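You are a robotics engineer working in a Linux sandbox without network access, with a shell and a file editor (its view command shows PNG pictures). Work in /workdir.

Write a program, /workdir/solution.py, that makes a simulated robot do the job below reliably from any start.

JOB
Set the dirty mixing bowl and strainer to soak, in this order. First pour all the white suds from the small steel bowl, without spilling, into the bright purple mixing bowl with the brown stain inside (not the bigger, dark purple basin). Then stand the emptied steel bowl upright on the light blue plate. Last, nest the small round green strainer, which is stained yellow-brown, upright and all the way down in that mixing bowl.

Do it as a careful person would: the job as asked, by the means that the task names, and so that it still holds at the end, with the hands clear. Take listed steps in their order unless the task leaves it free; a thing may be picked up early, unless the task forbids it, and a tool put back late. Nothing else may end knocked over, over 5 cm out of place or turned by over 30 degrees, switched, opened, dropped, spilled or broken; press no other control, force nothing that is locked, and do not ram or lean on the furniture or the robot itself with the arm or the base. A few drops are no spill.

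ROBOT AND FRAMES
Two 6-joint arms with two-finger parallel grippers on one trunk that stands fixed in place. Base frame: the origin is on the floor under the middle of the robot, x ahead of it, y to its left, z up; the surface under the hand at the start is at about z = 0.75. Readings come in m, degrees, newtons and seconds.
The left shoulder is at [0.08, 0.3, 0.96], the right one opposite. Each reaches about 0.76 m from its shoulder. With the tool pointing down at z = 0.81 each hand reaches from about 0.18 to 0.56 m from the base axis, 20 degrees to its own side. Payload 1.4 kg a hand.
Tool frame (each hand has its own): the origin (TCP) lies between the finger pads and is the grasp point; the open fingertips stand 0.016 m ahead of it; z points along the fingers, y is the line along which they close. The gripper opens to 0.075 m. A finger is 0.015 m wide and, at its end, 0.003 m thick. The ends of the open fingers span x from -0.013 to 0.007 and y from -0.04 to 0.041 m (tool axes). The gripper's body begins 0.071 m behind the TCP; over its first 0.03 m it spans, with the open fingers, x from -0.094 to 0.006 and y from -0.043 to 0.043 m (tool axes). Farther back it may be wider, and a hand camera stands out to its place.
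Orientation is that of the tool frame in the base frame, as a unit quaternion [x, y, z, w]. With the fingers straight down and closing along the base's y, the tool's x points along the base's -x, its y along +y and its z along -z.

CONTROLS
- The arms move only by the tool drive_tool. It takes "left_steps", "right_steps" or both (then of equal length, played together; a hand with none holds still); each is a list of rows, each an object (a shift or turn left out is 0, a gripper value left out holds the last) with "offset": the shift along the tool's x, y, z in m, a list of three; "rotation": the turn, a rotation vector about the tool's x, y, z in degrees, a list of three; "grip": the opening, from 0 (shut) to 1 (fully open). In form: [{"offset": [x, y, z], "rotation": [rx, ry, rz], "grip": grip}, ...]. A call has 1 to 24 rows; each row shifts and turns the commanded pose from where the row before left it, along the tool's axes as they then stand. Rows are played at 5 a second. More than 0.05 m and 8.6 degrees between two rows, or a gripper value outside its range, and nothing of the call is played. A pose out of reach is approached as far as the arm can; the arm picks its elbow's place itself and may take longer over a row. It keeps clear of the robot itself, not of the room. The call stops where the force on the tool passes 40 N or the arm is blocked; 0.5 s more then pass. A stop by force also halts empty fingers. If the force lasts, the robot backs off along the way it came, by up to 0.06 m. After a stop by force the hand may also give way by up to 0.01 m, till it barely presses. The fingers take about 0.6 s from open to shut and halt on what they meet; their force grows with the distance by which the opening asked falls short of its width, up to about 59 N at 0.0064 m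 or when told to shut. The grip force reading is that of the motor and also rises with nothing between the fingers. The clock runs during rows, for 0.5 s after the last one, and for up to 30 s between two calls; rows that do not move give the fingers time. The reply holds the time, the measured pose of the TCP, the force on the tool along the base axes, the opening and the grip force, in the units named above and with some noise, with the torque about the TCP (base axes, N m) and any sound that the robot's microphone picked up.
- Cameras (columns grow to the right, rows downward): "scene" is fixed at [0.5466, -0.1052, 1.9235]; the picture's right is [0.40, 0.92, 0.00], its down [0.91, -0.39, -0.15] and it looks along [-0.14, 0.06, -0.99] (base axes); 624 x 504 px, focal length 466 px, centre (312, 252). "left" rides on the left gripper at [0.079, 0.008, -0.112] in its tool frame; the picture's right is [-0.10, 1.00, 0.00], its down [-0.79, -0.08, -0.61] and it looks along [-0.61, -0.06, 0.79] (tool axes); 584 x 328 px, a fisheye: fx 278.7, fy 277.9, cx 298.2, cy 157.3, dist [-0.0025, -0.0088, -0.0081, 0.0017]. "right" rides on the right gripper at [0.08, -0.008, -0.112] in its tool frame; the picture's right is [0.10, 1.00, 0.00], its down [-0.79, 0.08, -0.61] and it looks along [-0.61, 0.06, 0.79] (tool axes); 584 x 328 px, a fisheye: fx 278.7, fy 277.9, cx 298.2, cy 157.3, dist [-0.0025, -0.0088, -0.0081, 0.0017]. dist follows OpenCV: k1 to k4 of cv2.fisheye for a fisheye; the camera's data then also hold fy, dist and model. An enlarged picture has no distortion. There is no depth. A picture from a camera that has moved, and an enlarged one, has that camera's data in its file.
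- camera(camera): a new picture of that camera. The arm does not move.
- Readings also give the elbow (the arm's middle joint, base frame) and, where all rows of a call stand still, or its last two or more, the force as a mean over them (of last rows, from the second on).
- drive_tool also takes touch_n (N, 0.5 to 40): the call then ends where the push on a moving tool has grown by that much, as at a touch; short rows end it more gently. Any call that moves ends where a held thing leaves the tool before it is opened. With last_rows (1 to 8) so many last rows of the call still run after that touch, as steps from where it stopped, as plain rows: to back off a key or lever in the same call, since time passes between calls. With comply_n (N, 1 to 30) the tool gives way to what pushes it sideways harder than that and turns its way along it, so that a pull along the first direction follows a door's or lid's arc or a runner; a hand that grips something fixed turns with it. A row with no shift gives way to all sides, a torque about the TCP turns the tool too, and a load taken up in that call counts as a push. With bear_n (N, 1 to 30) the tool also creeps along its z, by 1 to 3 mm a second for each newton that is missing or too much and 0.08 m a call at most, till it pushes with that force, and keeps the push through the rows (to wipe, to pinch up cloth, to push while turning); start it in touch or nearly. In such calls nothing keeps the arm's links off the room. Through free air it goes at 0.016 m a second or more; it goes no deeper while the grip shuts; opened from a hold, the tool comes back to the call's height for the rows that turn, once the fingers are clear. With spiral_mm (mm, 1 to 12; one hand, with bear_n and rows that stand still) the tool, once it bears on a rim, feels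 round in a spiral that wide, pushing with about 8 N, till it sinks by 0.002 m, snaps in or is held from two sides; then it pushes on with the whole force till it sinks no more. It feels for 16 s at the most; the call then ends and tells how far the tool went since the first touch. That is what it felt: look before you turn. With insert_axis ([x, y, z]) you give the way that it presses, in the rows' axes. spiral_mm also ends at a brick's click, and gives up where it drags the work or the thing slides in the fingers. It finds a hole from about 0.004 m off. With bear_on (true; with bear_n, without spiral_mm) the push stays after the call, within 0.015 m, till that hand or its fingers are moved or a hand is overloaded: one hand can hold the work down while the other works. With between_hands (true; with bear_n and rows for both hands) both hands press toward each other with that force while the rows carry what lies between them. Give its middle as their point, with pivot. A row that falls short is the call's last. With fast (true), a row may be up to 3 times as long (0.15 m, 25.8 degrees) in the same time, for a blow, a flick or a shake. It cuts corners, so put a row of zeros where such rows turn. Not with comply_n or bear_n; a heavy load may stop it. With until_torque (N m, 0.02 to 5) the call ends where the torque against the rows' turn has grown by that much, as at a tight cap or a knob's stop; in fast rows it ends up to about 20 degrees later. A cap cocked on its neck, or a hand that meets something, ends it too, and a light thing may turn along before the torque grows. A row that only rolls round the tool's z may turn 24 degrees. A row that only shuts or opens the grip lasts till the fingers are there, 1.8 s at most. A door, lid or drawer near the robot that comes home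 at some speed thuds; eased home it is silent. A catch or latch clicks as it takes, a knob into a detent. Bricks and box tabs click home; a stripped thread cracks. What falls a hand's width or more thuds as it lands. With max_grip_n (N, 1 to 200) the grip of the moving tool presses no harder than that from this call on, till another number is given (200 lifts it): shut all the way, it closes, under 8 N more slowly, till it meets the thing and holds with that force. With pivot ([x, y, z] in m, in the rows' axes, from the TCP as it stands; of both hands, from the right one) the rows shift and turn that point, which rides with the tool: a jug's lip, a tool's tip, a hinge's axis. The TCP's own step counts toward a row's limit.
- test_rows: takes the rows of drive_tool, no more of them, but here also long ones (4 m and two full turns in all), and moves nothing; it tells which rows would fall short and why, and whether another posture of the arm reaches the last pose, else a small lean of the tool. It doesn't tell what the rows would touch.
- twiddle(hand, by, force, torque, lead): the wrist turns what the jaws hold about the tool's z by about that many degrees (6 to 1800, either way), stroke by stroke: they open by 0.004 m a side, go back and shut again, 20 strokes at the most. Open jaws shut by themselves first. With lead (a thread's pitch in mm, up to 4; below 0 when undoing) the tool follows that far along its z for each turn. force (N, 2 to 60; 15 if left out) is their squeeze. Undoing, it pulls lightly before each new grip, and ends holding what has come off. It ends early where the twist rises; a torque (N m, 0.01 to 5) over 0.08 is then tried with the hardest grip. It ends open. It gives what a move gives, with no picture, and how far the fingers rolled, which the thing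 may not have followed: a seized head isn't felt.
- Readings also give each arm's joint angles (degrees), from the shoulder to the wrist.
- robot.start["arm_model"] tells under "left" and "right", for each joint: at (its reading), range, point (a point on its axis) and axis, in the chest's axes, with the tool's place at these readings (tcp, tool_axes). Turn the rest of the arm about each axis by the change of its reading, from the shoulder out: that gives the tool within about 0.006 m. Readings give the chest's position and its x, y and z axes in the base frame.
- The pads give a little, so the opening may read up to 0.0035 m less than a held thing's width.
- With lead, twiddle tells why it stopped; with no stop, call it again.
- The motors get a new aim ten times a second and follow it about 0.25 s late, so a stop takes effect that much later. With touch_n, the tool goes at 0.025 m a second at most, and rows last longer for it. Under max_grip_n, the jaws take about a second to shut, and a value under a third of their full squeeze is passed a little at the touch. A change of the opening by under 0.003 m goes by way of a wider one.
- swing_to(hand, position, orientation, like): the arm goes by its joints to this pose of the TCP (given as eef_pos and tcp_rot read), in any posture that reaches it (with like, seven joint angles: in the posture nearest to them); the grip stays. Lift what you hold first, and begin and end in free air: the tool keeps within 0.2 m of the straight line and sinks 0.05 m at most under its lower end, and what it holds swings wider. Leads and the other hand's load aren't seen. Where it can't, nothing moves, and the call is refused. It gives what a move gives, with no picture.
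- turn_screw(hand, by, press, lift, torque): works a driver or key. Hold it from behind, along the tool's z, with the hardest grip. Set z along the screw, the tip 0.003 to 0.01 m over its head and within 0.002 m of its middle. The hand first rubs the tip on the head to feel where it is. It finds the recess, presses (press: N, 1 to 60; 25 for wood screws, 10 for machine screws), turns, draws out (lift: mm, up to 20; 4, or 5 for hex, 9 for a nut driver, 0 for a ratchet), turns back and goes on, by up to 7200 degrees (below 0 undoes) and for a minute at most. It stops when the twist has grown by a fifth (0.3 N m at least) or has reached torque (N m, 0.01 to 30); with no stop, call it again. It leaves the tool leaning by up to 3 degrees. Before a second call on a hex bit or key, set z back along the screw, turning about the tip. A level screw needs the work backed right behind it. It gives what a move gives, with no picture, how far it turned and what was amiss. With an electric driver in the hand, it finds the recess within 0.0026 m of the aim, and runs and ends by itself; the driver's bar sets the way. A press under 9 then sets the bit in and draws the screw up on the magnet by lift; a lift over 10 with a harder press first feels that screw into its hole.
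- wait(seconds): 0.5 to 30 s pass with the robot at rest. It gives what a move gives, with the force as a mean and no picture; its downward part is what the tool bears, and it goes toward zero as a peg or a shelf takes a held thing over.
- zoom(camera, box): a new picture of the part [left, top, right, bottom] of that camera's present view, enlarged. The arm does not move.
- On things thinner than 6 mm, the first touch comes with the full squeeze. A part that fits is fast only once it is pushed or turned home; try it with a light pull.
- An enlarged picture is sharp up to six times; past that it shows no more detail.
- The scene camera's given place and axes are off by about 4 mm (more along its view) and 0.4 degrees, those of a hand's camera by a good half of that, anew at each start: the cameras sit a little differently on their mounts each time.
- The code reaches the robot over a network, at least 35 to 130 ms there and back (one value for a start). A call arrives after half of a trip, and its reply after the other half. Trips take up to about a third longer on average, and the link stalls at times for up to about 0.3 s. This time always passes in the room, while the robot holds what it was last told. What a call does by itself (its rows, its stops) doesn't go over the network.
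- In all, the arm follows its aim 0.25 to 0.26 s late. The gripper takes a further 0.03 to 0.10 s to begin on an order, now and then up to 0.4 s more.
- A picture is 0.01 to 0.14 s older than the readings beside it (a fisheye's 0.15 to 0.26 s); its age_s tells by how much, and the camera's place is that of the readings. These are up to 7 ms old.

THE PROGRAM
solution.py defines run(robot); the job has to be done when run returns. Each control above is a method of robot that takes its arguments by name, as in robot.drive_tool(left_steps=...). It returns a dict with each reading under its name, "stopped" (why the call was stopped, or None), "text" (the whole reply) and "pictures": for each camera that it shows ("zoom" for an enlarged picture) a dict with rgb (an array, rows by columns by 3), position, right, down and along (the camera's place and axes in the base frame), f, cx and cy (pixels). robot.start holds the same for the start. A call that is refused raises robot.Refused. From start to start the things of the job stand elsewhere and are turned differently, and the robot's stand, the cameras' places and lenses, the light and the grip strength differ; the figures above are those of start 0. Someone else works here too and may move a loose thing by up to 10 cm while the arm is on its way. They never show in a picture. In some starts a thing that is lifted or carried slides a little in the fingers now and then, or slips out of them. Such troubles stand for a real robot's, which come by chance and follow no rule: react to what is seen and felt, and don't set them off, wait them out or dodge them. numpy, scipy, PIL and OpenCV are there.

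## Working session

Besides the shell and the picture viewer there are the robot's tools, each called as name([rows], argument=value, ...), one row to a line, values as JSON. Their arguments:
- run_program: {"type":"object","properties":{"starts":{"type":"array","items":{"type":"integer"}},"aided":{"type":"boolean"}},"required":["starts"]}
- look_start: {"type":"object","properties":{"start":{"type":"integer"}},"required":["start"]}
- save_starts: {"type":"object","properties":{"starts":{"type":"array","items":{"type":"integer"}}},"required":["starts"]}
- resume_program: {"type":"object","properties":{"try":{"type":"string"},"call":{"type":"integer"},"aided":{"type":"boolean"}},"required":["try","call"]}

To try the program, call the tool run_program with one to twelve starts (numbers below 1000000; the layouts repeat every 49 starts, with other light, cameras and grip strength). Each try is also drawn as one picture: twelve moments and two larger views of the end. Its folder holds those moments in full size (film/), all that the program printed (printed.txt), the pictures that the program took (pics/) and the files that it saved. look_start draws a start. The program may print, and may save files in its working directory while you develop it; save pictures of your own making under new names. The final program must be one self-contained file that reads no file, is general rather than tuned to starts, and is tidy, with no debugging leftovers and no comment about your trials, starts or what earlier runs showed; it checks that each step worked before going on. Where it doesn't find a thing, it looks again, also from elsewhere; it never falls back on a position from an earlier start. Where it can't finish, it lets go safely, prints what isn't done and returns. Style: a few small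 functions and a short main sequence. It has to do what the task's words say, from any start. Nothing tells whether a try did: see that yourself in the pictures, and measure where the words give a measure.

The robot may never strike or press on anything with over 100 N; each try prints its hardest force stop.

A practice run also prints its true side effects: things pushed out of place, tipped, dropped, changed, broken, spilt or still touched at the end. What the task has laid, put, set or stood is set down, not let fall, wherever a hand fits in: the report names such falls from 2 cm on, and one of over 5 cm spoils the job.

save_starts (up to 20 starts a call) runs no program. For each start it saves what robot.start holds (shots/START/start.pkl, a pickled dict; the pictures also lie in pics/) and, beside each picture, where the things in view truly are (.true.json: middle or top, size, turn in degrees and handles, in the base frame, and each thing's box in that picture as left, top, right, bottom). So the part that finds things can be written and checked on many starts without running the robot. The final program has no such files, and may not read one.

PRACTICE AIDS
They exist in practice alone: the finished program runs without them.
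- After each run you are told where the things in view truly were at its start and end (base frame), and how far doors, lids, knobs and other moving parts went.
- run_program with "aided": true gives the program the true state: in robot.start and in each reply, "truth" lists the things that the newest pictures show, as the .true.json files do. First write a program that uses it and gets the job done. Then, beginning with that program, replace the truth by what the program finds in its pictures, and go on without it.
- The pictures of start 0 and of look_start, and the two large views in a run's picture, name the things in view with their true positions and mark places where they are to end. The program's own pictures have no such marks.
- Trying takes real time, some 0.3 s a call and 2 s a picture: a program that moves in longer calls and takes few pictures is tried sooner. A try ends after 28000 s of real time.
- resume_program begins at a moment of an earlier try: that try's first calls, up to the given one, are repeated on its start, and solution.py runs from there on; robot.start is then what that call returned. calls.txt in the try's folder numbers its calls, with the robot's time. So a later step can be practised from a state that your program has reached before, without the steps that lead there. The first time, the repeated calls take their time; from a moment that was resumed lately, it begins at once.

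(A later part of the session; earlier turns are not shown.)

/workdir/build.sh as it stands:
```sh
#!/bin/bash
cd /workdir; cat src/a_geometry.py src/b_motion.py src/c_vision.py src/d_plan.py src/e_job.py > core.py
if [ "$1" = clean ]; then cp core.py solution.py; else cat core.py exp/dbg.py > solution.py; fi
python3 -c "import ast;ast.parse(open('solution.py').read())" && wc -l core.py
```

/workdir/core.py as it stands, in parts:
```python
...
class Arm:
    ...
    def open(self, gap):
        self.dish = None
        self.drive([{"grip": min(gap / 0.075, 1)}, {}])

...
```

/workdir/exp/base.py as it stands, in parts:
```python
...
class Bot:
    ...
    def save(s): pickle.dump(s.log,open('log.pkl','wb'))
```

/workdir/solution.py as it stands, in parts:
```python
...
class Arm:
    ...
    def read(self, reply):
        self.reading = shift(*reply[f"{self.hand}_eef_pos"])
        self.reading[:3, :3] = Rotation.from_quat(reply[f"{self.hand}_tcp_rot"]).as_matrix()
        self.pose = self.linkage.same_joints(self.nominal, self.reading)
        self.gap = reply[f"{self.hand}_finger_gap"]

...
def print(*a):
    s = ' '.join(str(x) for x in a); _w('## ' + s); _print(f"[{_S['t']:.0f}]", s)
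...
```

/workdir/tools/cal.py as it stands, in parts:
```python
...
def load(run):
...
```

run_program(starts=[0,1,2,3,4,5,6,7,9,10,11,14], aided=true)

```text
start 0: the program ran to its end; ended at 153 s after 119 calls; force stops 0; side effects: none; picture: runs/031_start0/film.png
truly, at the start (base frame, m): sauce bowl middle [0.506, -0.24, 0.773], turned -48.0 degrees; mixing bowl middle [0.459, -0.01, 0.799], turned 101.0 degrees; deep plate middle [0.387, 0.318, 0.765], turned 80.0 degrees; deep strainer middle [0.726, -0.035, 0.792], turned 109.0 degrees; purple bowl top [0.459, -0.01, 0.754], turned 101.0 degrees; rinsing basin middle [0.425, 0.655, 0.803], turned -90.0 degrees
truly, at the end (base frame, m): sauce bowl middle [0.386, 0.328, 0.777], turned -52.0 degrees; mixing bowl middle [0.458, -0.01, 0.799], turned 103.0 degrees; deep plate middle [0.387, 0.318, 0.765], turned 80.0 degrees; deep strainer middle [0.458, -0.01, 0.796], turned 124.0 degrees; purple bowl top [0.458, -0.01, 0.754], turned 103.0 degrees
FAULT ('slip', 'strainer', 3)
slipped
[144] Mishap: the strainer is not in the right hand
[153] Done.

start 1: the program ran to its end; ended at 205 s after 163 calls; force stops 0; side effects: spilled 38 ml or g; something was spilt; picture: runs/031_start1/film.png
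truly, at the start (base frame, m): sauce bowl middle [0.472, -0.248, 0.773], turned 25.0 degrees; mixing bowl middle [0.449, -0.028, 0.799], turned -10.0 degrees; deep plate middle [0.438, 0.346, 0.765], turned -25.0 degrees; deep strainer middle [0.68, 0.08, 0.792], turned -90.0 degrees; purple bowl top [0.449, -0.028, 0.754], turned -10.0 degrees; rinsing basin middle [0.425, 0.655, 0.803], turned -90.0 degrees
truly, at the end (base frame, m): sauce bowl middle [0.44, 0.357, 0.777], turned 38.0 degrees; mixing bowl middle [0.45, -0.026, 0.799], turned -9.0 degrees; deep plate middle [0.438, 0.346, 0.765], turned -25.0 degrees; deep strainer middle [0.45, -0.026, 0.796], turned -144.0 degrees; purple bowl top [0.45, -0.026, 0.754], turned -9.0 degrees
FAULT ('slip', 'steel bowl', 1)
slipped
[38] Mishap: the steel bowl is not in the right hand
[205] Done.

start 2: the program ran to its end; ended at 234 s after 183 calls; force stops 0; side effects: none; picture: runs/031_start2/film.png
truly, at the start (base frame, m): sauce bowl middle [0.461, -0.277, 0.773], turned 66.0 degrees; mixing bowl middle [0.484, -0.034, 0.799], turned 91.0 degrees; deep plate middle [0.496, 0.279, 0.765], turned -109.0 degrees; deep strainer middle [0.722, -0.001, 0.792], turned 71.0 degrees; purple bowl top [0.484, -0.034, 0.754], turned 91.0 degrees; rinsing basin middle [0.425, 0.655, 0.803], turned -90.0 degrees
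truly, at the end (base frame, m): sauce bowl middle [0.499, 0.284, 0.777], turned 113.0 degrees; mixing bowl middle [0.481, -0.032, 0.799], turned 89.0 degrees; deep plate middle [0.496, 0.279, 0.765], turned -109.0 degrees; deep strainer middle [0.48, -0.032, 0.797], turned 29.0 degrees; purple bowl top [0.481, -0.032, 0.754], turned 89.0 degrees; rinsing basin middle [0.425, 0.655, 0.803], turned -90.0 degrees
FAULT ('slip', 'steel bowl', 1)
slipped
[35] Mishap: the steel bowl is not in the right hand
[161] Mishap: the strainer has been moved
[234] Done.

start 3: the program ran to its end; ended at 164 s after 117 calls; force stops 0; side effects: none; picture: runs/031_start3/film.png
truly, at the start (base frame, m): sauce bowl middle [0.433, -0.281, 0.773], turned -154.0 degrees; mixing bowl middle [0.446, -0.07, 0.799], turned -92.0 degrees; deep plate middle [0.409, 0.237, 0.765], turned 22.0 degrees; deep strainer middle [0.716, -0.029, 0.792], turned -53.0 degrees; purple bowl top [0.446, -0.07, 0.754], turned -92.0 degrees; rinsing basin middle [0.425, 0.605, 0.803], turned -90.0 degrees
truly, at the end (base frame, m): sauce bowl middle [0.413, 0.24, 0.777], turned -151.0 degrees; mixing bowl middle [0.445, -0.07, 0.799], turned -91.0 degrees; deep plate middle [0.409, 0.237, 0.765], turned 23.0 degrees; deep strainer middle [0.444, -0.069, 0.796], turned -91.0 degrees; purple bowl top [0.445, -0.07, 0.754], turned -91.0 degrees; rinsing basin middle [0.425, 0.605, 0.803], turned -90.0 degrees
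FAULT ('slip', 'steel bowl', 8)
slipped
[101] Mishap: the steel bowl is not in the left hand
[163] Done.

start 4: the program ran to its end; ended at 157 s after 117 calls; force stops 0; side effects: none; picture: runs/031_start4/film.png
truly, at the start (base frame, m): sauce bowl middle [0.406, -0.268, 0.773], turned -111.0 degrees; mixing bowl middle [0.452, -0.036, 0.799], turned 168.0 degrees; deep plate middle [0.393, 0.319, 0.765], turned -171.0 degrees; deep strainer middle [0.7, 0.0, 0.792], turned -95.0 degrees; purple bowl top [0.452, -0.036, 0.754], turned 168.0 degrees; rinsing basin middle [0.425, 0.655, 0.803], turned -90.0 degrees
truly, at the end (base frame, m): sauce bowl middle [0.389, 0.317, 0.777], turned -175.0 degrees; mixing bowl middle [0.451, -0.037, 0.799], turned 169.0 degrees; deep plate middle [0.393, 0.319, 0.765], turned -171.0 degrees; deep strainer middle [0.451, -0.038, 0.797], turned -156.0 degrees; purple bowl top [0.451, -0.037, 0.754], turned 169.0 degrees
FAULT ('slip', 'strainer', 3)
slipped
[148] Mishap: the strainer is not in the left hand
[157] Done.

start 5: the program ran to its end; ended at 167 s after 122 calls; force stops 0; side effects: sauce bowl was dropped, not set down; picture: runs/031_start5/film.png
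truly, at the start (base frame, m): sauce bowl middle [0.425, -0.187, 0.773], turned -59.0 degrees; mixing bowl middle [0.457, 0.008, 0.799], turned -91.0 degrees; deep plate middle [0.447, 0.275, 0.765], turned 4.0 degrees; deep strainer middle [0.754, 0.014, 0.792], turned -145.0 degrees; purple bowl top [0.457, 0.008, 0.754], turned -91.0 degrees; rinsing basin middle [0.475, 0.705, 0.803], turned -90.0 degrees
truly, at the end (base frame, m): sauce bowl middle [0.468, 0.281, 0.777], turned -56.0 degrees; mixing bowl middle [0.453, 0.011, 0.799], turned -91.0 degrees; deep plate middle [0.447, 0.275, 0.765], turned 4.0 degrees; deep strainer middle [0.453, 0.011, 0.797], turned -166.0 degrees; purple bowl top [0.453, 0.011, 0.754], turned -91.0 degrees
FAULT ('slip', 'steel bowl', 8)
slipped
[104] Mishap: the steel bowl is not in the left hand
[167] Done.

start 6: the program ran to its end; ended at 413 s after 306 calls; force stops 0; side effects: spilled 24 ml or g; purple bowl was pushed out of place; something was spilt; picture: runs/031_start6/film.png
truly, at the start (base frame, m): sauce bowl middle [0.509, -0.235, 0.773], turned -22.0 degrees; mixing bowl middle [0.408, 0.034, 0.799], turned -86.0 degrees; deep plate middle [0.457, 0.345, 0.765], turned 75.0 degrees; deep strainer middle [0.736, 0.05, 0.792], turned 32.0 degrees; purple bowl top [0.408, 0.034, 0.754], turned -86.0 degrees; rinsing basin middle [0.425, 0.705, 0.803], turned -90.0 degrees
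truly, at the end (base frame, m): sauce bowl middle [0.334, 0.001, 0.777], turned 153.0 degrees; mixing bowl middle [0.338, -0.012, 0.799], turned -83.0 degrees; deep plate middle [0.457, 0.345, 0.765], turned 75.0 degrees; deep strainer middle [0.736, 0.05, 0.792], turned 32.0 degrees; purple bowl top [0.338, -0.012, 0.754], turned -83.0 degrees
FAULT ('slip', 'steel bowl', 7)
slipped
[106] Mishap: the steel bowl is not in the left hand
[140] Mishap: the fingers did not get to the steel bowl
[179] Mishap: the fingers did not get to the steel bowl
[189] Mishap: no hand can get at the steel bowl
[250] Mishap: the steel bowl is not to be seen
[250] Mishap: no hand can get at the steel bowl
[312] Mishap: the steel bowl is not to be seen
[312] Mishap: no hand can get at the steel bowl
[363] Mishap: the steel bowl is not to be seen
[363] Mishap: no hand can get at the steel bowl
[413] Mishap: the steel bowl is not to be seen
[413] Not done: stand the steel bowl on the plate; nest the strainer in the mixing bowl

start 7: the program ran to its end; ended at 211 s after 161 calls; force stops 0; side effects: none; picture: runs/031_start7/film.png
truly, at the start (base frame, m): sauce bowl middle [0.567, -0.281, 0.773], turned 156.0 degrees; mixing bowl middle [0.45, -0.004, 0.799], turned 175.0 degrees; deep plate middle [0.541, 0.258, 0.765], turned -89.0 degrees; deep strainer middle [0.761, -0.013, 0.792], turned 107.0 degrees; purple bowl top [0.45, -0.004, 0.754], turned 175.0 degrees; rinsing basin middle [0.475, 0.605, 0.803], turned -90.0 degrees
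truly, at the end (base frame, m): sauce bowl middle [0.542, 0.264, 0.777], turned -174.0 degrees; mixing bowl middle [0.45, -0.002, 0.799], turned 174.0 degrees; deep plate middle [0.541, 0.258, 0.765], turned -89.0 degrees; deep strainer middle [0.45, -0.002, 0.796], turned 105.0 degrees; purple bowl top [0.45, -0.002, 0.754], turned 174.0 degrees; rinsing basin middle [0.475, 0.605, 0.803], turned -90.0 degrees
FAULT ('slip', 'strainer', 2)
slipped
[146] Mishap: the strainer is not in the right hand
[211] Done.

start 9: the program ran to its end; ended at 155 s after 116 calls; force stops 0; side effects: none; picture: runs/031_start9/film.png
truly, at the start (base frame, m): sauce bowl middle [0.412, -0.285, 0.773], turned 82.0 degrees; mixing bowl middle [0.446, -0.035, 0.799], turned -18.0 degrees; deep plate middle [0.538, 0.279, 0.765], turned 96.0 degrees; deep strainer middle [0.736, -0.006, 0.792], turned -92.0 degrees; purple bowl top [0.446, -0.035, 0.754], turned -18.0 degrees; rinsing basin middle [0.475, 0.705, 0.803], turned -90.0 degrees
truly, at the end (base frame, m): sauce bowl middle [0.54, 0.284, 0.777], turned 147.0 degrees; mixing bowl middle [0.446, -0.034, 0.799], turned -18.0 degrees; deep plate middle [0.538, 0.279, 0.765], turned 96.0 degrees; deep strainer middle [0.446, -0.034, 0.796], turned -105.0 degrees; purple bowl top [0.446, -0.034, 0.754], turned -18.0 degrees
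FAULT ('slip', 'strainer', 3)
slipped
[146] Mishap: the strainer is not in the left hand
[155] Done.

start 10: the program ran to its end; ended at 244 s after 182 calls; force stops 0; side effects: none; picture: runs/031_start10/film.png
truly, at the start (base frame, m): sauce bowl middle [0.46, -0.186, 0.773], turned 163.0 degrees; mixing bowl middle [0.51, 0.001, 0.799], turned -89.0 degrees; deep plate middle [0.482, 0.346, 0.765], turned -66.0 degrees; deep strainer middle [0.758, 0.05, 0.792], turned -100.0 degrees; purple bowl top [0.51, 0.001, 0.754], turned -89.0 degrees; rinsing basin middle [0.475, 0.655, 0.803], turned -90.0 degrees
truly, at the end (base frame, m): sauce bowl middle [0.484, 0.351, 0.777], turned -160.0 degrees; mixing bowl middle [0.509, 0.002, 0.799], turned -88.0 degrees; deep plate middle [0.482, 0.346, 0.765], turned -66.0 degrees; deep strainer middle [0.509, 0.002, 0.797], turned -127.0 degrees; purple bowl top [0.509, 0.002, 0.754], turned -88.0 degrees; rinsing basin middle [0.475, 0.655, 0.803], turned -90.0 degrees
FAULT ('slip', 'strainer', 2)
[127] Mishap: the strainer has been moved
slipped
[173] Mishap: the strainer is not in the left hand
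[243] Done.

start 11: the program ran to its end; ended at 188 s after 140 calls; force stops 0; side effects: sauce bowl was dropped, not set down; picture: runs/031_start11/film.png
truly, at the start (base frame, m): sauce bowl middle [0.433, -0.392, 0.773], turned 27.0 degrees; mixing bowl middle [0.452, -0.025, 0.799], turned -94.0 degrees; deep plate middle [0.422, 0.3, 0.765], turned -15.0 degrees; deep strainer middle [0.69, -0.017, 0.792], turned -90.0 degrees; purple bowl top [0.452, -0.025, 0.754], turned -94.0 degrees; rinsing basin middle [0.425, 0.605, 0.803], turned -90.0 degrees
truly, at the end (base frame, m): sauce bowl middle [0.441, 0.311, 0.777], turned 83.0 degrees; mixing bowl middle [0.449, -0.024, 0.799], turned -93.0 degrees; deep plate middle [0.422, 0.3, 0.765], turned -15.0 degrees; deep strainer middle [0.449, -0.024, 0.796], turned -71.0 degrees; purple bowl top [0.449, -0.024, 0.754], turned -93.0 degrees; rinsing basin middle [0.425, 0.605, 0.803], turned -90.0 degrees
FAULT ('slip', 'steel bowl', 8)
slipped
[102] Mishap: the steel bowl is not in the left hand
[119] Mishap: the strainer has been moved
[188] Done.

start 14: the program ran to its end; ended at 209 s after 166 calls; force stops 0; side effects: none; picture: runs/031_start14/film.png
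truly, at the start (base frame, m): sauce bowl middle [0.483, -0.21, 0.773], turned -27.0 degrees; mixing bowl middle [0.48, -0.01, 0.799], turned -90.0 degrees; deep plate middle [0.5, 0.25, 0.765], turned -90.0 degrees; deep strainer middle [0.728, 0.0, 0.792], turned -155.0 degrees; purple bowl top [0.48, -0.01, 0.754], turned -90.0 degrees; rinsing basin middle [0.425, 0.655, 0.803], turned -90.0 degrees
truly, at the end (base frame, m): sauce bowl middle [0.504, 0.246, 0.777], turned -10.0 degrees; mixing bowl middle [0.479, -0.009, 0.799], turned -89.0 degrees; deep plate middle [0.5, 0.25, 0.765], turned -90.0 degrees; deep strainer middle [0.478, -0.009, 0.796], turned -178.0 degrees; purple bowl top [0.479, -0.009, 0.754], turned -89.0 degrees
FAULT ('slip', 'steel bowl', 1)
slipped
[40] Mishap: the steel bowl is not in the right hand
[209] Done.
```

```bash
cd /workdir && grep -nE "#[0-9]+ (check_hold|sight) steel" runs/031_start4/trace.txt | cut -c1-80; python3 - <<'E'
import pickle, numpy as np, cv2
from PIL import Image
L=pickle.load(open('runs/031_start4/log.pkl','rb'))
ims=[]
for i,e in enumerate(L):
    if e['pic'].get('model')=='fisheye' and any(f['dish']=='steel bowl' for f in e['fits']):
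        im=np.ascontiguousarray(e['pic']['rgb'][0:260,200:560]); cv2.putText(im,f"#{i} t={e['t']:.0f}",(4,14),0,.5,(255,0,0),1); ims.append(im)
ims=ims[3:15]
S=np.vstack([np.hstack(ims[k:k+4]) for k in range(0,12,4)])
Image.fromarray(S).save('view/empty.png')
E
```

```text
19: 14   17.4     #3 sight steel bowl 0.85 d=[ 11. -11.  -0.] dn=[-0.  1.] n=[-0
22: 16   20.8     #4 sight steel bowl 0.71 d=[-0.  1.  0.] dn=[ 0. -0.] n=[ 1. -
26: 20   25.3     #5 sight steel bowl 0.71 d=[-0.  0.  0.] dn=[ 1. -1.] n=[ 1. -
30: 25   30.0     #6 check_hold steel bowl 0.67 d=[-2.  2.  2.] dn=[ 3. -4.] n=[
32: 28   33.0     #7 check_hold steel bowl 0.66 d=[-1.  2. -1.] dn=[-0. -1.] n=[
34: 31   38.2     #8 check_hold steel bowl 0.63 d=[ 0. -1. -0.] dn=[-0.  0.] n=[
40: 35   41.0     #10 check_hold steel bowl 0.65 d=[-1.  0. -0.] dn=[ 0. -1.] n=
48: 41   57.0     #12 check_hold steel bowl 0.68 d=[ 0.  3. -2.] dn=[1. 1.] n=[-
57: 47   66.7     #15 check_hold steel bowl 0.71 d=[ 1. -3.  2.] dn=[-1.  0.] n=
60: 51   71.3     #16 sight steel bowl 0.69 d=[ -1.   3. -19.] dn=[1. 4.] n=[7. 
63: 54   75.0     #17 sight steel bowl 0.65 d=[2. 2. 3.] dn=[-0.  0.] n=[7. 1.] 
65: 56   77.1     #18 sight steel bowl 0.59 d=[-1.  1.  2.] dn=[-1.  1.] n=[8. 1
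71: 63   86.3     #19 check_hold steel bowl 0.75 d=[ 5. -4.  3.] dn=[ 1. -0.] n=
73: 66   89.9     #20 check_hold steel bowl 0.76 d=[-2. -2. -1.] dn=[1. 0.] n=[ 
81: 70   94.8     #22 check_hold steel bowl 0.76 d=[-0. -0. -0.] dn=[ 1. -0.] n=
85: 73   97.8     #23 check_hold steel bowl 0.75 d=[-1. -0. -0.] dn=[-0.  0.] n=
88: 76  100.5     #24 check_hold steel bowl 0.75 d=[1. 0. 0.] dn=[-0. -0.] n=[ 6
```

View /workdir/view/empty.png

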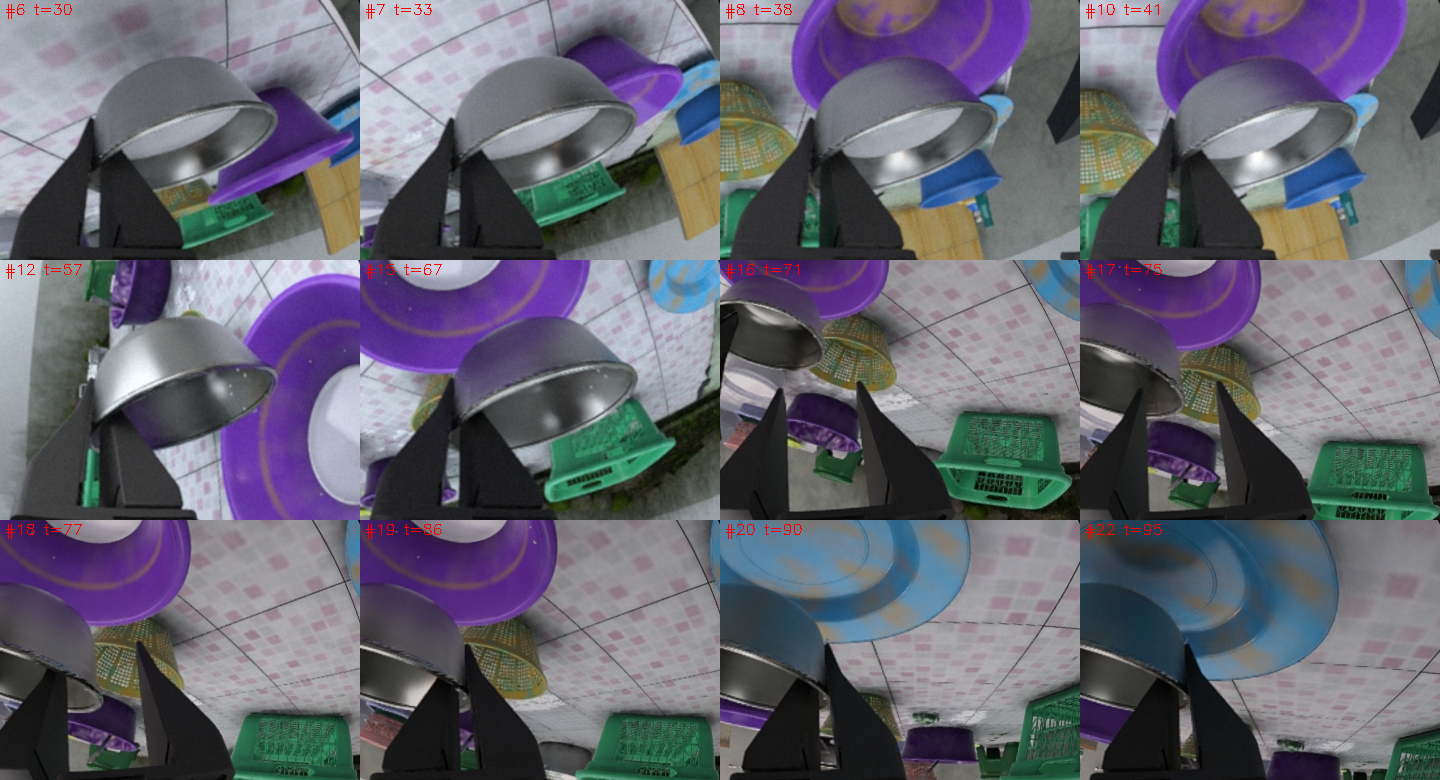

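```bash
cd /workdir && ./build.sh clean && grep -nE "print|open\(|truth|pickle" solution.py && awk 'length>120' solution.py | wc -l; python3 - <<'E'
import ast,re
s=open('/workdir/solution.py').read(); t=ast.parse(s)
names=[n.name for n in ast.walk(t) if isinstance(n,(ast.FunctionDef,ast.ClassDef))]
for n in t.body:
    if isinstance(n,ast.Assign):
        names+=[x.id for tg in n.targets for x in ast.walk(tg) if isinstance(x,ast.Name)]
    if isinstance(n,(ast.Import,ast.ImportFrom)): names+=[a.asname or a.name for a in n.names]
print('used once:',[n for n in names if len(re.findall(r'\b'+n+r'\b',s))<2])
print('longest:',sorted([(n.end_lineno-n.lineno+1,n.name) for n in ast.walk(t) if isinstance(n,ast.FunctionDef)])[-6:])
E
```

```text
852 core.py
230:    def open(self, gap):
658:    arm.open(OPENING)
678:    taker.open(0.04)
681:    giver.open(0.03)
690:    arm.open(gap)
743:            arm.open(max(arm.gap, 0.02))
827:        print(f"Mishap: {mishap}")
850:            print("Not done:", "; ".join(name for name, _, _ in STEPS[index:]))
852:    print("Done.")
0
used once: ['run']
longest: [(17, 'joints_for'), (19, 'set_down'), (20, 'fit'), (20, 'grasps'), (22, 'survey'), (26, 'take')]
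```

run_program(starts=[1029,1030,1031,1032,1033,1034,1035,1036,1037,1038,1039,1040])

```text
start 1029: the program ran to its end; ended at 185 s after 134 calls; force stops 0; side effects: none; picture: runs/032_start1029/film.png
truly, at the start (base frame, m): sauce bowl middle [0.506, -0.24, 0.773], turned -48.0 degrees; mixing bowl middle [0.459, -0.01, 0.799], turned 101.0 degrees; deep plate middle [0.387, 0.318, 0.765], turned 80.0 degrees; deep strainer middle [0.726, -0.035, 0.792], turned 109.0 degrees; purple bowl top [0.459, -0.01, 0.754], turned 101.0 degrees; rinsing basin middle [0.425, 0.655, 0.803], turned -90.0 degrees
truly, at the end (base frame, m): sauce bowl middle [0.385, 0.313, 0.777], turned -19.0 degrees; mixing bowl middle [0.459, -0.01, 0.799], turned 101.0 degrees; deep plate middle [0.387, 0.318, 0.765], turned 80.0 degrees; deep strainer middle [0.459, -0.01, 0.796], turned 127.0 degrees; purple bowl top [0.459, -0.01, 0.754], turned 101.0 degrees
Done.

start 1030: the program ran to its end; ended at 178 s after 125 calls; force stops 0; side effects: none; picture: runs/032_start1030/film.png
truly, at the start (base frame, m): sauce bowl middle [0.472, -0.248, 0.773], turned 25.0 degrees; mixing bowl middle [0.449, -0.028, 0.799], turned -10.0 degrees; deep plate middle [0.438, 0.346, 0.765], turned -25.0 degrees; deep strainer middle [0.68, 0.08, 0.792], turned -90.0 degrees; purple bowl top [0.449, -0.028, 0.754], turned -10.0 degrees; rinsing basin middle [0.425, 0.655, 0.803], turned -90.0 degrees
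truly, at the end (base frame, m): sauce bowl middle [0.44, 0.351, 0.777], turned 38.0 degrees; mixing bowl middle [0.448, -0.03, 0.799], turned -10.0 degrees; deep plate middle [0.438, 0.346, 0.765], turned -25.0 degrees; deep strainer middle [0.448, -0.03, 0.796], turned -147.0 degrees; purple bowl top [0.448, -0.03, 0.754], turned -10.0 degrees
Done.

start 1031: the program ran to its end; ended at 171 s after 130 calls; force stops 0; side effects: none; picture: runs/032_start1031/film.png
truly, at the start (base frame, m): sauce bowl middle [0.461, -0.277, 0.773], turned 66.0 degrees; mixing bowl middle [0.484, -0.034, 0.799], turned 91.0 degrees; deep plate middle [0.496, 0.279, 0.765], turned -109.0 degrees; deep strainer middle [0.722, -0.001, 0.792], turned 71.0 degrees; purple bowl top [0.484, -0.034, 0.754], turned 91.0 degrees; rinsing basin middle [0.425, 0.655, 0.803], turned -90.0 degrees
truly, at the end (base frame, m): sauce bowl middle [0.496, 0.286, 0.777], turned 107.0 degrees; mixing bowl middle [0.483, -0.034, 0.799], turned 91.0 degrees; deep plate middle [0.496, 0.279, 0.765], turned -109.0 degrees; deep strainer middle [0.483, -0.034, 0.797], turned 38.0 degrees; purple bowl top [0.483, -0.034, 0.754], turned 91.0 degrees
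Done.

start 1032: the program ran to its end; ended at 170 s after 122 calls; force stops 0; side effects: none; picture: runs/032_start1032/film.png
truly, at the start (base frame, m): sauce bowl middle [0.433, -0.281, 0.773], turned -154.0 degrees; mixing bowl middle [0.446, -0.07, 0.799], turned -92.0 degrees; deep plate middle [0.409, 0.237, 0.765], turned 22.0 degrees; deep strainer middle [0.716, -0.029, 0.792], turned -53.0 degrees; purple bowl top [0.446, -0.07, 0.754], turned -92.0 degrees; rinsing basin middle [0.425, 0.605, 0.803], turned -90.0 degrees
truly, at the end (base frame, m): sauce bowl middle [0.409, 0.234, 0.777], turned -150.0 degrees; mixing bowl middle [0.444, -0.067, 0.799], turned -92.0 degrees; deep plate middle [0.409, 0.237, 0.765], turned 23.0 degrees; deep strainer middle [0.444, -0.067, 0.796], turned -95.0 degrees; purple bowl top [0.444, -0.067, 0.754], turned -92.0 degrees; rinsing basin middle [0.425, 0.605, 0.803], turned -90.0 degrees
Done.

start 1033: the program ran to its end; ended at 182 s after 127 calls; force stops 0; side effects: none; picture: runs/032_start1033/film.png
truly, at the start (base frame, m): sauce bowl middle [0.406, -0.268, 0.773], turned -111.0 degrees; mixing bowl middle [0.452, -0.036, 0.799], turned 168.0 degrees; deep plate middle [0.393, 0.319, 0.765], turned -171.0 degrees; deep strainer middle [0.7, 0.0, 0.792], turned -95.0 degrees; purple bowl top [0.452, -0.036, 0.754], turned 168.0 degrees; rinsing basin middle [0.425, 0.655, 0.803], turned -90.0 degrees
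truly, at the end (base frame, m): sauce bowl middle [0.392, 0.327, 0.777], turned -79.0 degrees; mixing bowl middle [0.451, -0.035, 0.799], turned 168.0 degrees; deep plate middle [0.393, 0.319, 0.765], turned -171.0 degrees; deep strainer middle [0.45, -0.034, 0.797], turned -130.0 degrees; purple bowl top [0.451, -0.035, 0.754], turned 168.0 degrees
Done.

start 1034: the program ran to its end; ended at 176 s after 129 calls; force stops 0; side effects: none; picture: runs/032_start1034/film.png
truly, at the start (base frame, m): sauce bowl middle [0.425, -0.187, 0.773], turned -59.0 degrees; mixing bowl middle [0.457, 0.008, 0.799], turned -91.0 degrees; deep plate middle [0.447, 0.275, 0.765], turned 4.0 degrees; deep strainer middle [0.754, 0.014, 0.792], turned -145.0 degrees; purple bowl top [0.457, 0.008, 0.754], turned -91.0 degrees; rinsing basin middle [0.475, 0.705, 0.803], turned -90.0 degrees
truly, at the end (base frame, m): sauce bowl middle [0.446, 0.28, 0.777], turned -35.0 degrees; mixing bowl middle [0.459, 0.005, 0.799], turned -89.0 degrees; deep plate middle [0.447, 0.275, 0.765], turned 4.0 degrees; deep strainer middle [0.459, 0.005, 0.796], turned -155.0 degrees; purple bowl top [0.459, 0.005, 0.754], turned -89.0 degrees
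Done.

start 1035: the program ran to its end; ended at 169 s after 128 calls; force stops 0; side effects: none; picture: runs/032_start1035/film.png
truly, at the start (base frame, m): sauce bowl middle [0.509, -0.235, 0.773], turned -22.0 degrees; mixing bowl middle [0.408, 0.034, 0.799], turned -86.0 degrees; deep plate middle [0.457, 0.345, 0.765], turned 75.0 degrees; deep strainer middle [0.736, 0.05, 0.792], turned 32.0 degrees; purple bowl top [0.408, 0.034, 0.754], turned -86.0 degrees; rinsing basin middle [0.425, 0.705, 0.803], turned -90.0 degrees
truly, at the end (base frame, m): sauce bowl middle [0.459, 0.353, 0.777], turned 1.0 degrees; mixing bowl middle [0.407, 0.033, 0.799], turned -86.0 degrees; deep plate middle [0.457, 0.345, 0.765], turned 75.0 degrees; deep strainer middle [0.407, 0.032, 0.796], turned -41.0 degrees; purple bowl top [0.407, 0.033, 0.754], turned -86.0 degrees
Done.

start 1036: the program ran to its end; ended at 165 s after 122 calls; force stops 0; side effects: none; picture: runs/032_start1036/film.png
truly, at the start (base frame, m): sauce bowl middle [0.567, -0.281, 0.773], turned 156.0 degrees; mixing bowl middle [0.45, -0.004, 0.799], turned 175.0 degrees; deep plate middle [0.541, 0.258, 0.765], turned -89.0 degrees; deep strainer middle [0.761, -0.013, 0.792], turned 107.0 degrees; purple bowl top [0.45, -0.004, 0.754], turned 175.0 degrees; rinsing basin middle [0.475, 0.605, 0.803], turned -90.0 degrees
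truly, at the end (base frame, m): sauce bowl middle [0.537, 0.27, 0.777], turned -171.0 degrees; mixing bowl middle [0.447, -0.005, 0.799], turned 174.0 degrees; deep plate middle [0.541, 0.258, 0.765], turned -89.0 degrees; deep strainer middle [0.447, -0.004, 0.796], turned 128.0 degrees; purple bowl top [0.447, -0.005, 0.754], turned 174.0 degrees
Done.

start 1037: the program ran to its end; ended at 180 s after 134 calls; force stops 0; side effects: none; picture: runs/032_start1037/film.png
truly, at the start (base frame, m): sauce bowl middle [0.584, -0.261, 0.773], turned -104.0 degrees; mixing bowl middle [0.521, -0.023, 0.799], turned 166.0 degrees; deep plate middle [0.573, 0.338, 0.765], turned 71.0 degrees; deep strainer middle [0.767, -0.035, 0.792], turned 86.0 degrees; purple bowl top [0.521, -0.023, 0.754], turned 166.0 degrees; rinsing basin middle [0.475, 0.655, 0.803], turned -90.0 degrees
truly, at the end (base frame, m): sauce bowl middle [0.575, 0.343, 0.777], turned -54.0 degrees; mixing bowl middle [0.522, -0.021, 0.799], turned 166.0 degrees; deep plate middle [0.573, 0.338, 0.765], turned 71.0 degrees; deep strainer middle [0.522, -0.021, 0.797], turned 83.0 degrees; purple bowl top [0.522, -0.021, 0.754], turned 166.0 degrees
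Done.

start 1038: the program ran to its end; ended at 175 s after 127 calls; force stops 0; side effects: none; picture: runs/032_start1038/film.png
truly, at the start (base frame, m): sauce bowl middle [0.412, -0.285, 0.773], turned 82.0 degrees; mixing bowl middle [0.446, -0.035, 0.799], turned -18.0 degrees; deep plate middle [0.538, 0.279, 0.765], turned 96.0 degrees; deep strainer middle [0.736, -0.006, 0.792], turned -92.0 degrees; purple bowl top [0.446, -0.035, 0.754], turned -18.0 degrees; rinsing basin middle [0.475, 0.705, 0.803], turned -90.0 degrees
truly, at the end (base frame, m): sauce bowl middle [0.535, 0.283, 0.777], turned 132.0 degrees; mixing bowl middle [0.443, -0.033, 0.799], turned -17.0 degrees; deep plate middle [0.538, 0.279, 0.765], turned 96.0 degrees; deep strainer middle [0.443, -0.032, 0.797], turned -120.0 degrees; purple bowl top [0.443, -0.033, 0.754], turned -17.0 degrees
Done.

start 1039: the program ran to its end; ended at 180 s after 137 calls; force stops 0; side effects: none; picture: runs/032_start1039/film.png
truly, at the start (base frame, m): sauce bowl middle [0.46, -0.186, 0.773], turned 163.0 degrees; mixing bowl middle [0.51, 0.001, 0.799], turned -89.0 degrees; deep plate middle [0.482, 0.346, 0.765], turned -66.0 degrees; deep strainer middle [0.758, 0.05, 0.792], turned -100.0 degrees; purple bowl top [0.51, 0.001, 0.754], turned -89.0 degrees; rinsing basin middle [0.475, 0.655, 0.803], turned -90.0 degrees
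truly, at the end (base frame, m): sauce bowl middle [0.483, 0.344, 0.777], turned -157.0 degrees; mixing bowl middle [0.508, 0.001, 0.799], turned -90.0 degrees; deep plate middle [0.482, 0.346, 0.765], turned -66.0 degrees; deep strainer middle [0.508, 0.001, 0.796], turned -139.0 degrees; purple bowl top [0.508, 0.001, 0.754], turned -90.0 degrees
Done.

start 1040: the program ran to its end; ended at 185 s after 134 calls; force stops 0; side effects: none; picture: runs/032_start1040/film.png
truly, at the start (base frame, m): sauce bowl middle [0.433, -0.392, 0.773], turned 27.0 degrees; mixing bowl middle [0.452, -0.025, 0.799], turned -94.0 degrees; deep plate middle [0.422, 0.3, 0.765], turned -15.0 degrees; deep strainer middle [0.69, -0.017, 0.792], turned -90.0 degrees; purple bowl top [0.452, -0.025, 0.754], turned -94.0 degrees; rinsing basin middle [0.425, 0.605, 0.803], turned -90.0 degrees
truly, at the end (base frame, m): sauce bowl middle [0.421, 0.3, 0.777], turned 79.0 degrees; mixing bowl middle [0.451, -0.025, 0.799], turned -95.0 degrees; deep plate middle [0.422, 0.3, 0.765], turned -15.0 degrees; deep strainer middle [0.451, -0.025, 0.797], turned -79.0 degrees; purple bowl top [0.451, -0.025, 0.754], turned -95.0 degrees; rinsing basin middle [0.425, 0.605, 0.803], turned -90.0 degrees
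Mishap: the strainer has been moved
Done.
```

```bash
cd /workdir && cp solution.py solution_v4_clean.py && cat > tools/ends.py <<'E'
"""ends.py batch : contact sheet of the last moment of each try"""
import sys, glob, numpy as np
from PIL import Image, ImageDraw
runs = sorted(glob.glob(f'/workdir/runs/{sys.argv[1]}_*'))
S = Image.new('RGB', (4 * 400, -(-len(runs) // 4) * 323))
for k, r in enumerate(runs):
    im = Image.open(sorted(glob.glob(r + '/film/*.png'))[-1]).convert('RGB').resize((400, 323), Image.LANCZOS)
    ImageDraw.Draw(im).text((4, 4), r.split('/')[-1], fill=(255, 0, 0)); S.paste(im, (k % 4 * 400, k // 4 * 323))
S.save('/workdir/view/ends.png')
E
python3 tools/ends.py 032
```

```text
(no output)
```

View /workdir/view/ends.png

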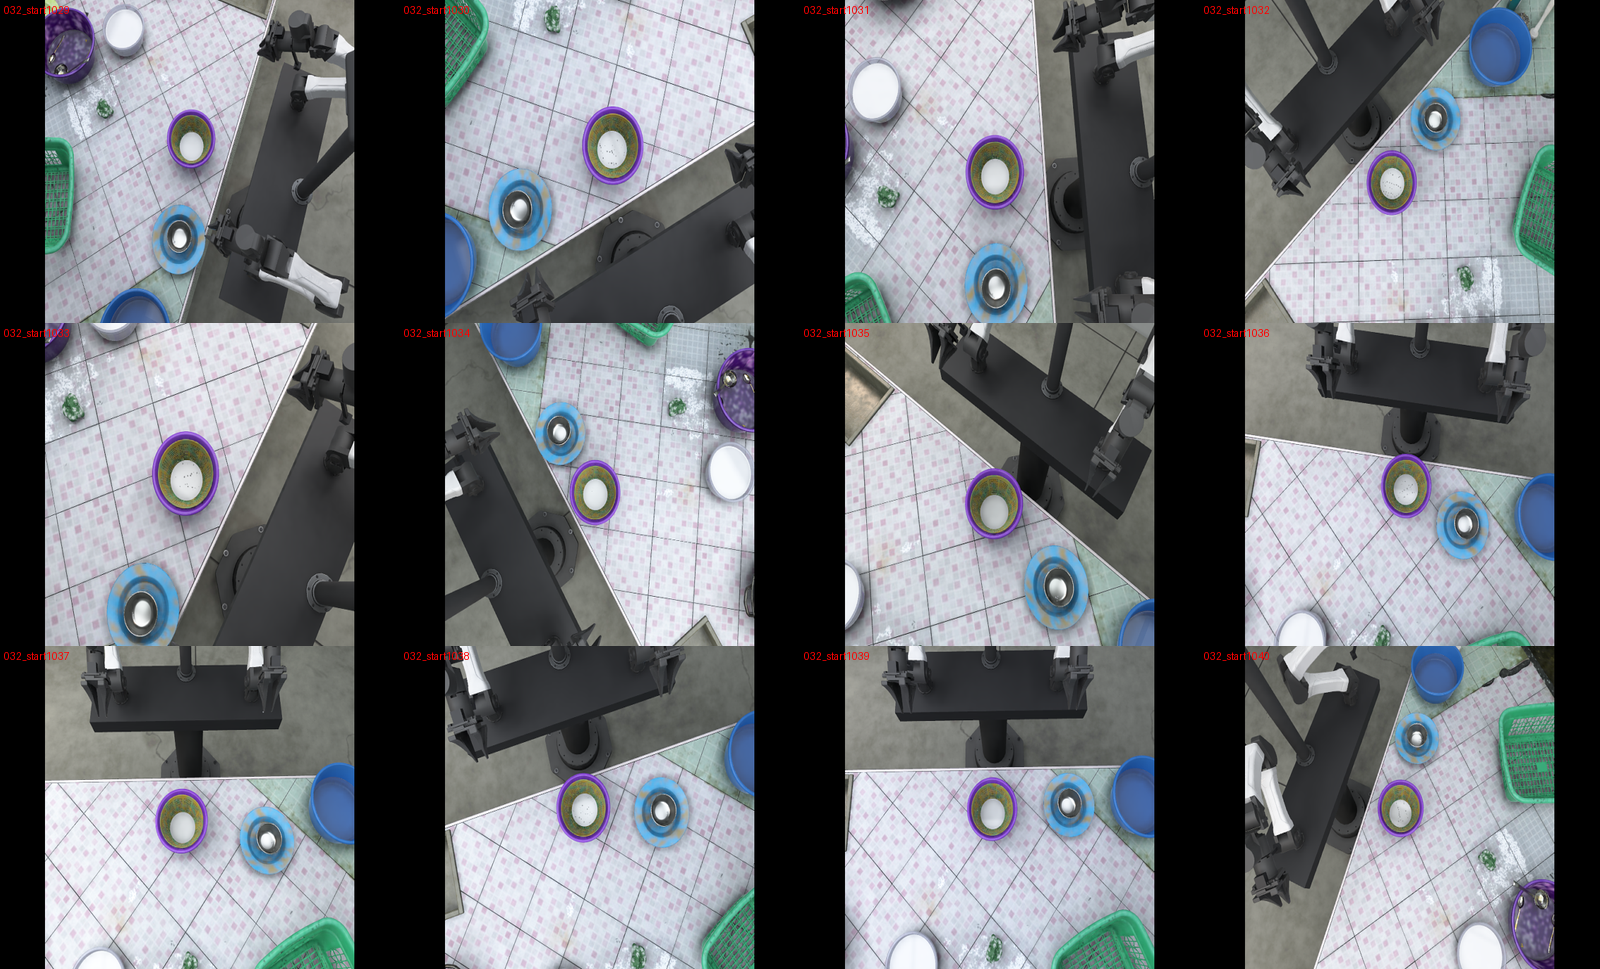

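run_program(starts=[1041,1042,1043,1044,1045,1046,1047,1048,1049,1050,1051,1052])

```text
start 1041: the program ran to its end; ended at 176 s after 126 calls; force stops 0; side effects: none; picture: runs/033_start1041/film.png
truly, at the start (base frame, m): sauce bowl middle [0.418, -0.144, 0.773], turned -80.0 degrees; mixing bowl middle [0.53, 0.04, 0.799], turned -90.0 degrees; deep plate middle [0.568, 0.35, 0.765], turned -88.0 degrees; deep strainer middle [0.777, 0.037, 0.792], turned -124.0 degrees; purple bowl top [0.53, 0.04, 0.754], turned -90.0 degrees; rinsing basin middle [0.475, 0.705, 0.803], turned -90.0 degrees
truly, at the end (base frame, m): sauce bowl middle [0.566, 0.361, 0.777], turned -136.0 degrees; mixing bowl middle [0.527, 0.033, 0.799], turned -92.0 degrees; deep plate middle [0.568, 0.35, 0.765], turned -88.0 degrees; deep strainer middle [0.527, 0.032, 0.797], turned -128.0 degrees; purple bowl top [0.527, 0.033, 0.754], turned -92.0 degrees
Mishap: the strainer is farther off than it seemed
Done.

start 1042: the program ran to its end; ended at 175 s after 123 calls; force stops 0; side effects: none; picture: runs/033_start1042/film.png
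truly, at the start (base frame, m): sauce bowl middle [0.39, -0.273, 0.773], turned -154.0 degrees; mixing bowl middle [0.443, -0.044, 0.799], turned -3.0 degrees; deep plate middle [0.48, 0.243, 0.765], turned 156.0 degrees; deep strainer middle [0.714, -0.104, 0.792], turned -58.0 degrees; purple bowl top [0.443, -0.044, 0.754], turned -3.0 degrees; rinsing basin middle [0.425, 0.605, 0.803], turned -90.0 degrees
truly, at the end (base frame, m): sauce bowl middle [0.481, 0.248, 0.777], turned -135.0 degrees; mixing bowl middle [0.441, -0.044, 0.799], turned -4.0 degrees; deep plate middle [0.48, 0.243, 0.765], turned 156.0 degrees; deep strainer middle [0.441, -0.043, 0.796], turned -50.0 degrees; purple bowl top [0.441, -0.044, 0.754], turned -4.0 degrees
Done.

start 1043: the program ran to its end; ended at 163 s after 123 calls; force stops 0; side effects: none; picture: runs/033_start1043/film.png
truly, at the start (base frame, m): sauce bowl middle [0.483, -0.21, 0.773], turned -27.0 degrees; mixing bowl middle [0.48, -0.01, 0.799], turned -90.0 degrees; deep plate middle [0.5, 0.25, 0.765], turned -90.0 degrees; deep strainer middle [0.728, 0.0, 0.792], turned -155.0 degrees; purple bowl top [0.48, -0.01, 0.754], turned -90.0 degrees; rinsing basin middle [0.425, 0.655, 0.803], turned -90.0 degrees
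truly, at the end (base frame, m): sauce bowl middle [0.497, 0.247, 0.777], turned -22.0 degrees; mixing bowl middle [0.479, -0.013, 0.799], turned -88.0 degrees; deep plate middle [0.5, 0.25, 0.765], turned -90.0 degrees; deep strainer middle [0.479, -0.012, 0.796], turned -175.0 degrees; purple bowl top [0.479, -0.013, 0.754], turned -88.0 degrees
Done.

start 1044: the program ran to its end; ended at 189 s after 138 calls; force stops 0; side effects: none; picture: runs/033_start1044/film.png
truly, at the start (base frame, m): sauce bowl middle [0.423, -0.308, 0.773], turned -24.0 degrees; mixing bowl middle [0.502, -0.055, 0.799], turned 77.0 degrees; deep plate middle [0.489, 0.384, 0.765], turned -152.0 degrees; deep strainer middle [0.731, 0.099, 0.792], turned -90.0 degrees; purple bowl top [0.502, -0.055, 0.754], turned 77.0 degrees; rinsing basin middle [0.425, 0.705, 0.803], turned -90.0 degrees
truly, at the end (base frame, m): sauce bowl middle [0.493, 0.382, 0.777], turned 43.0 degrees; mixing bowl middle [0.501, -0.054, 0.799], turned 77.0 degrees; deep plate middle [0.489, 0.384, 0.765], turned -152.0 degrees; deep strainer middle [0.501, -0.054, 0.797], turned -115.0 degrees; purple bowl top [0.501, -0.054, 0.754], turned 77.0 degrees; rinsing basin middle [0.425, 0.705, 0.803], turned -90.0 degrees
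Mishap: the hand does not see the strainer where it should be
Done.

start 1045: the program ran to its end; ended at 166 s after 119 calls; force stops 0; side effects: none; picture: runs/033_start1045/film.png
truly, at the start (base frame, m): sauce bowl middle [0.438, 0.021, 0.773], turned -45.0 degrees; mixing bowl middle [0.293, 0.254, 0.799], turned -47.0 degrees; deep plate middle [0.058, 0.512, 0.765], turned 179.0 degrees; deep strainer middle [0.503, 0.465, 0.792], turned 146.0 degrees; purple bowl top [0.293, 0.254, 0.754], turned -47.0 degrees; scouring pad middle [0.636, 0.643, 0.761]
truly, at the end (base frame, m): sauce bowl middle [0.063, 0.514, 0.777], turned 53.0 degrees; mixing bowl middle [0.291, 0.255, 0.799], turned -48.0 degrees; deep plate middle [0.058, 0.512, 0.765], turned 179.0 degrees; deep strainer middle [0.291, 0.255, 0.797], turned 74.0 degrees; purple bowl top [0.291, 0.255, 0.754], turned -48.0 degrees
Done.

start 1046: the program ran to its end; ended at 175 s after 123 calls; force stops 0; side effects: none; picture: runs/033_start1046/film.png
truly, at the start (base frame, m): sauce bowl middle [0.525, -0.275, 0.773], turned -173.0 degrees; mixing bowl middle [0.483, -0.066, 0.799], turned -178.0 degrees; deep plate middle [0.391, 0.25, 0.765], turned 174.0 degrees; deep strainer middle [0.743, 0.019, 0.792], turned -166.0 degrees; purple bowl top [0.483, -0.066, 0.754], turned -178.0 degrees; rinsing basin middle [0.425, 0.655, 0.803], turned -90.0 degrees
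truly, at the end (base frame, m): sauce bowl middle [0.394, 0.258, 0.777], turned 162.0 degrees; mixing bowl middle [0.48, -0.062, 0.799], turned -177.0 degrees; deep plate middle [0.391, 0.25, 0.765], turned 174.0 degrees; deep strainer middle [0.48, -0.062, 0.796], turned -177.0 degrees; purple bowl top [0.48, -0.062, 0.754], turned -177.0 degrees
Done.

start 1047: the program ran to its end; ended at 172 s after 125 calls; force stops 0; side effects: none; picture: runs/033_start1047/film.png
truly, at the start (base frame, m): sauce bowl middle [0.512, -0.347, 0.773], turned -37.0 degrees; mixing bowl middle [0.452, -0.081, 0.799], turned -86.0 degrees; deep plate middle [0.426, 0.228, 0.765], turned -164.0 degrees; deep strainer middle [0.731, -0.065, 0.792], turned 105.0 degrees; purple bowl top [0.452, -0.081, 0.754], turned -86.0 degrees; rinsing basin middle [0.425, 0.605, 0.803], turned -90.0 degrees
truly, at the end (base frame, m): sauce bowl middle [0.428, 0.237, 0.777], turned -25.0 degrees; mixing bowl middle [0.45, -0.08, 0.799], turned -85.0 degrees; deep plate middle [0.426, 0.228, 0.765], turned -164.0 degrees; deep strainer middle [0.45, -0.08, 0.796], turned 116.0 degrees; purple bowl top [0.45, -0.08, 0.754], turned -85.0 degrees; rinsing basin middle [0.425, 0.605, 0.803], turned -90.0 degrees
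Done.

start 1048: the program ran to its end; ended at 174 s after 130 calls; force stops 0; side effects: none; picture: runs/033_start1048/film.png
truly, at the start (base frame, m): sauce bowl middle [0.567, -0.332, 0.773], turned 82.0 degrees; mixing bowl middle [0.487, -0.024, 0.799], turned 167.0 degrees; deep plate middle [0.48, 0.299, 0.765], turned -6.0 degrees; deep strainer middle [0.72, 0.041, 0.792], turned 90.0 degrees; purple bowl top [0.487, -0.024, 0.754], turned 167.0 degrees; rinsing basin middle [0.475, 0.655, 0.803], turned -90.0 degrees
truly, at the end (base frame, m): sauce bowl middle [0.483, 0.306, 0.777], turned 118.0 degrees; mixing bowl middle [0.486, -0.021, 0.799], turned 168.0 degrees; deep plate middle [0.48, 0.299, 0.765], turned -6.0 degrees; deep strainer middle [0.486, -0.021, 0.797], turned 46.0 degrees; purple bowl top [0.486, -0.021, 0.754], turned 168.0 degrees
Done.

start 1049: the program ran to its end; ended at 173 s after 132 calls; force stops 0; side effects: none; picture: runs/033_start1049/film.png
truly, at the start (base frame, m): sauce bowl middle [0.516, -0.234, 0.773], turned -134.0 degrees; mixing bowl middle [0.427, 0.014, 0.799], turned 91.0 degrees; deep plate middle [0.514, 0.333, 0.765], turned 17.0 degrees; deep strainer middle [0.72, 0.047, 0.792], turned -74.0 degrees; purple bowl top [0.427, 0.014, 0.754], turned 91.0 degrees; rinsing basin middle [0.425, 0.705, 0.803], turned -90.0 degrees
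truly, at the end (base frame, m): sauce bowl middle [0.514, 0.341, 0.777], turned -109.0 degrees; mixing bowl middle [0.426, 0.015, 0.799], turned 91.0 degrees; deep plate middle [0.514, 0.333, 0.765], turned 17.0 degrees; deep strainer middle [0.426, 0.015, 0.796], turned -129.0 degrees; purple bowl top [0.426, 0.015, 0.754], turned 91.0 degrees
Done.

start 1050: the program ran to its end; ended at 173 s after 127 calls; force stops 0; side effects: none; picture: runs/033_start1050/film.png
truly, at the start (base frame, m): sauce bowl middle [0.378, -0.295, 0.773], turned -46.0 degrees; mixing bowl middle [0.453, -0.035, 0.799], turned 96.0 degrees; deep plate middle [0.5, 0.25, 0.765], turned -90.0 degrees; deep strainer middle [0.68, 0.08, 0.792], turned -90.0 degrees; purple bowl top [0.453, -0.035, 0.754], turned 96.0 degrees; rinsing basin middle [0.425, 0.655, 0.803], turned -90.0 degrees
truly, at the end (base frame, m): sauce bowl middle [0.5, 0.255, 0.777], turned -112.0 degrees; mixing bowl middle [0.452, -0.033, 0.799], turned 95.0 degrees; deep plate middle [0.5, 0.25, 0.765], turned -90.0 degrees; deep strainer middle [0.452, -0.033, 0.796], turned -150.0 degrees; purple bowl top [0.452, -0.033, 0.754], turned 95.0 degrees
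Done.

start 1051: the program ran to its end; ended at 208 s after 153 calls; force stops 0; side effects: none; picture: runs/033_start1051/film.png
truly, at the start (base frame, m): sauce bowl middle [0.51, -0.32, 0.773], turned 164.0 degrees; mixing bowl middle [0.45, -0.086, 0.799], turned -89.0 degrees; deep plate middle [0.431, 0.262, 0.765], turned 82.0 degrees; deep strainer middle [0.728, -0.086, 0.792], turned -17.0 degrees; purple bowl top [0.45, -0.086, 0.754], turned -89.0 degrees; rinsing basin middle [0.425, 0.605, 0.803], turned -90.0 degrees
truly, at the end (base frame, m): sauce bowl middle [0.432, 0.259, 0.777], turned 156.0 degrees; mixing bowl middle [0.446, -0.087, 0.799], turned -88.0 degrees; deep plate middle [0.431, 0.262, 0.765], turned 82.0 degrees; deep strainer middle [0.446, -0.088, 0.797], turned -32.0 degrees; purple bowl top [0.446, -0.087, 0.754], turned -88.0 degrees; rinsing basin middle [0.425, 0.605, 0.803], turned -90.0 degrees
Mishap: the fingers did not get to the strainer
Done.

start 1052: the program ran to its end; ended at 168 s after 126 calls; force stops 0; side effects: none; picture: runs/033_start1052/film.png
truly, at the start (base frame, m): sauce bowl middle [0.409, -0.322, 0.773], turned 77.0 degrees; mixing bowl middle [0.436, -0.038, 0.799], turned -95.0 degrees; deep plate middle [0.43, 0.234, 0.765], turned -93.0 degrees; deep strainer middle [0.706, -0.043, 0.792], turned 9.0 degrees; purple bowl top [0.436, -0.038, 0.754], turned -95.0 degrees; rinsing basin middle [0.425, 0.655, 0.803], turned -90.0 degrees
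truly, at the end (base frame, m): sauce bowl middle [0.434, 0.24, 0.777], turned 96.0 degrees; mixing bowl middle [0.434, -0.036, 0.799], turned -95.0 degrees; deep plate middle [0.43, 0.234, 0.765], turned -93.0 degrees; deep strainer middle [0.433, -0.036, 0.796], turned 18.0 degrees; purple bowl top [0.434, -0.036, 0.754], turned -95.0 degrees
Done.
```

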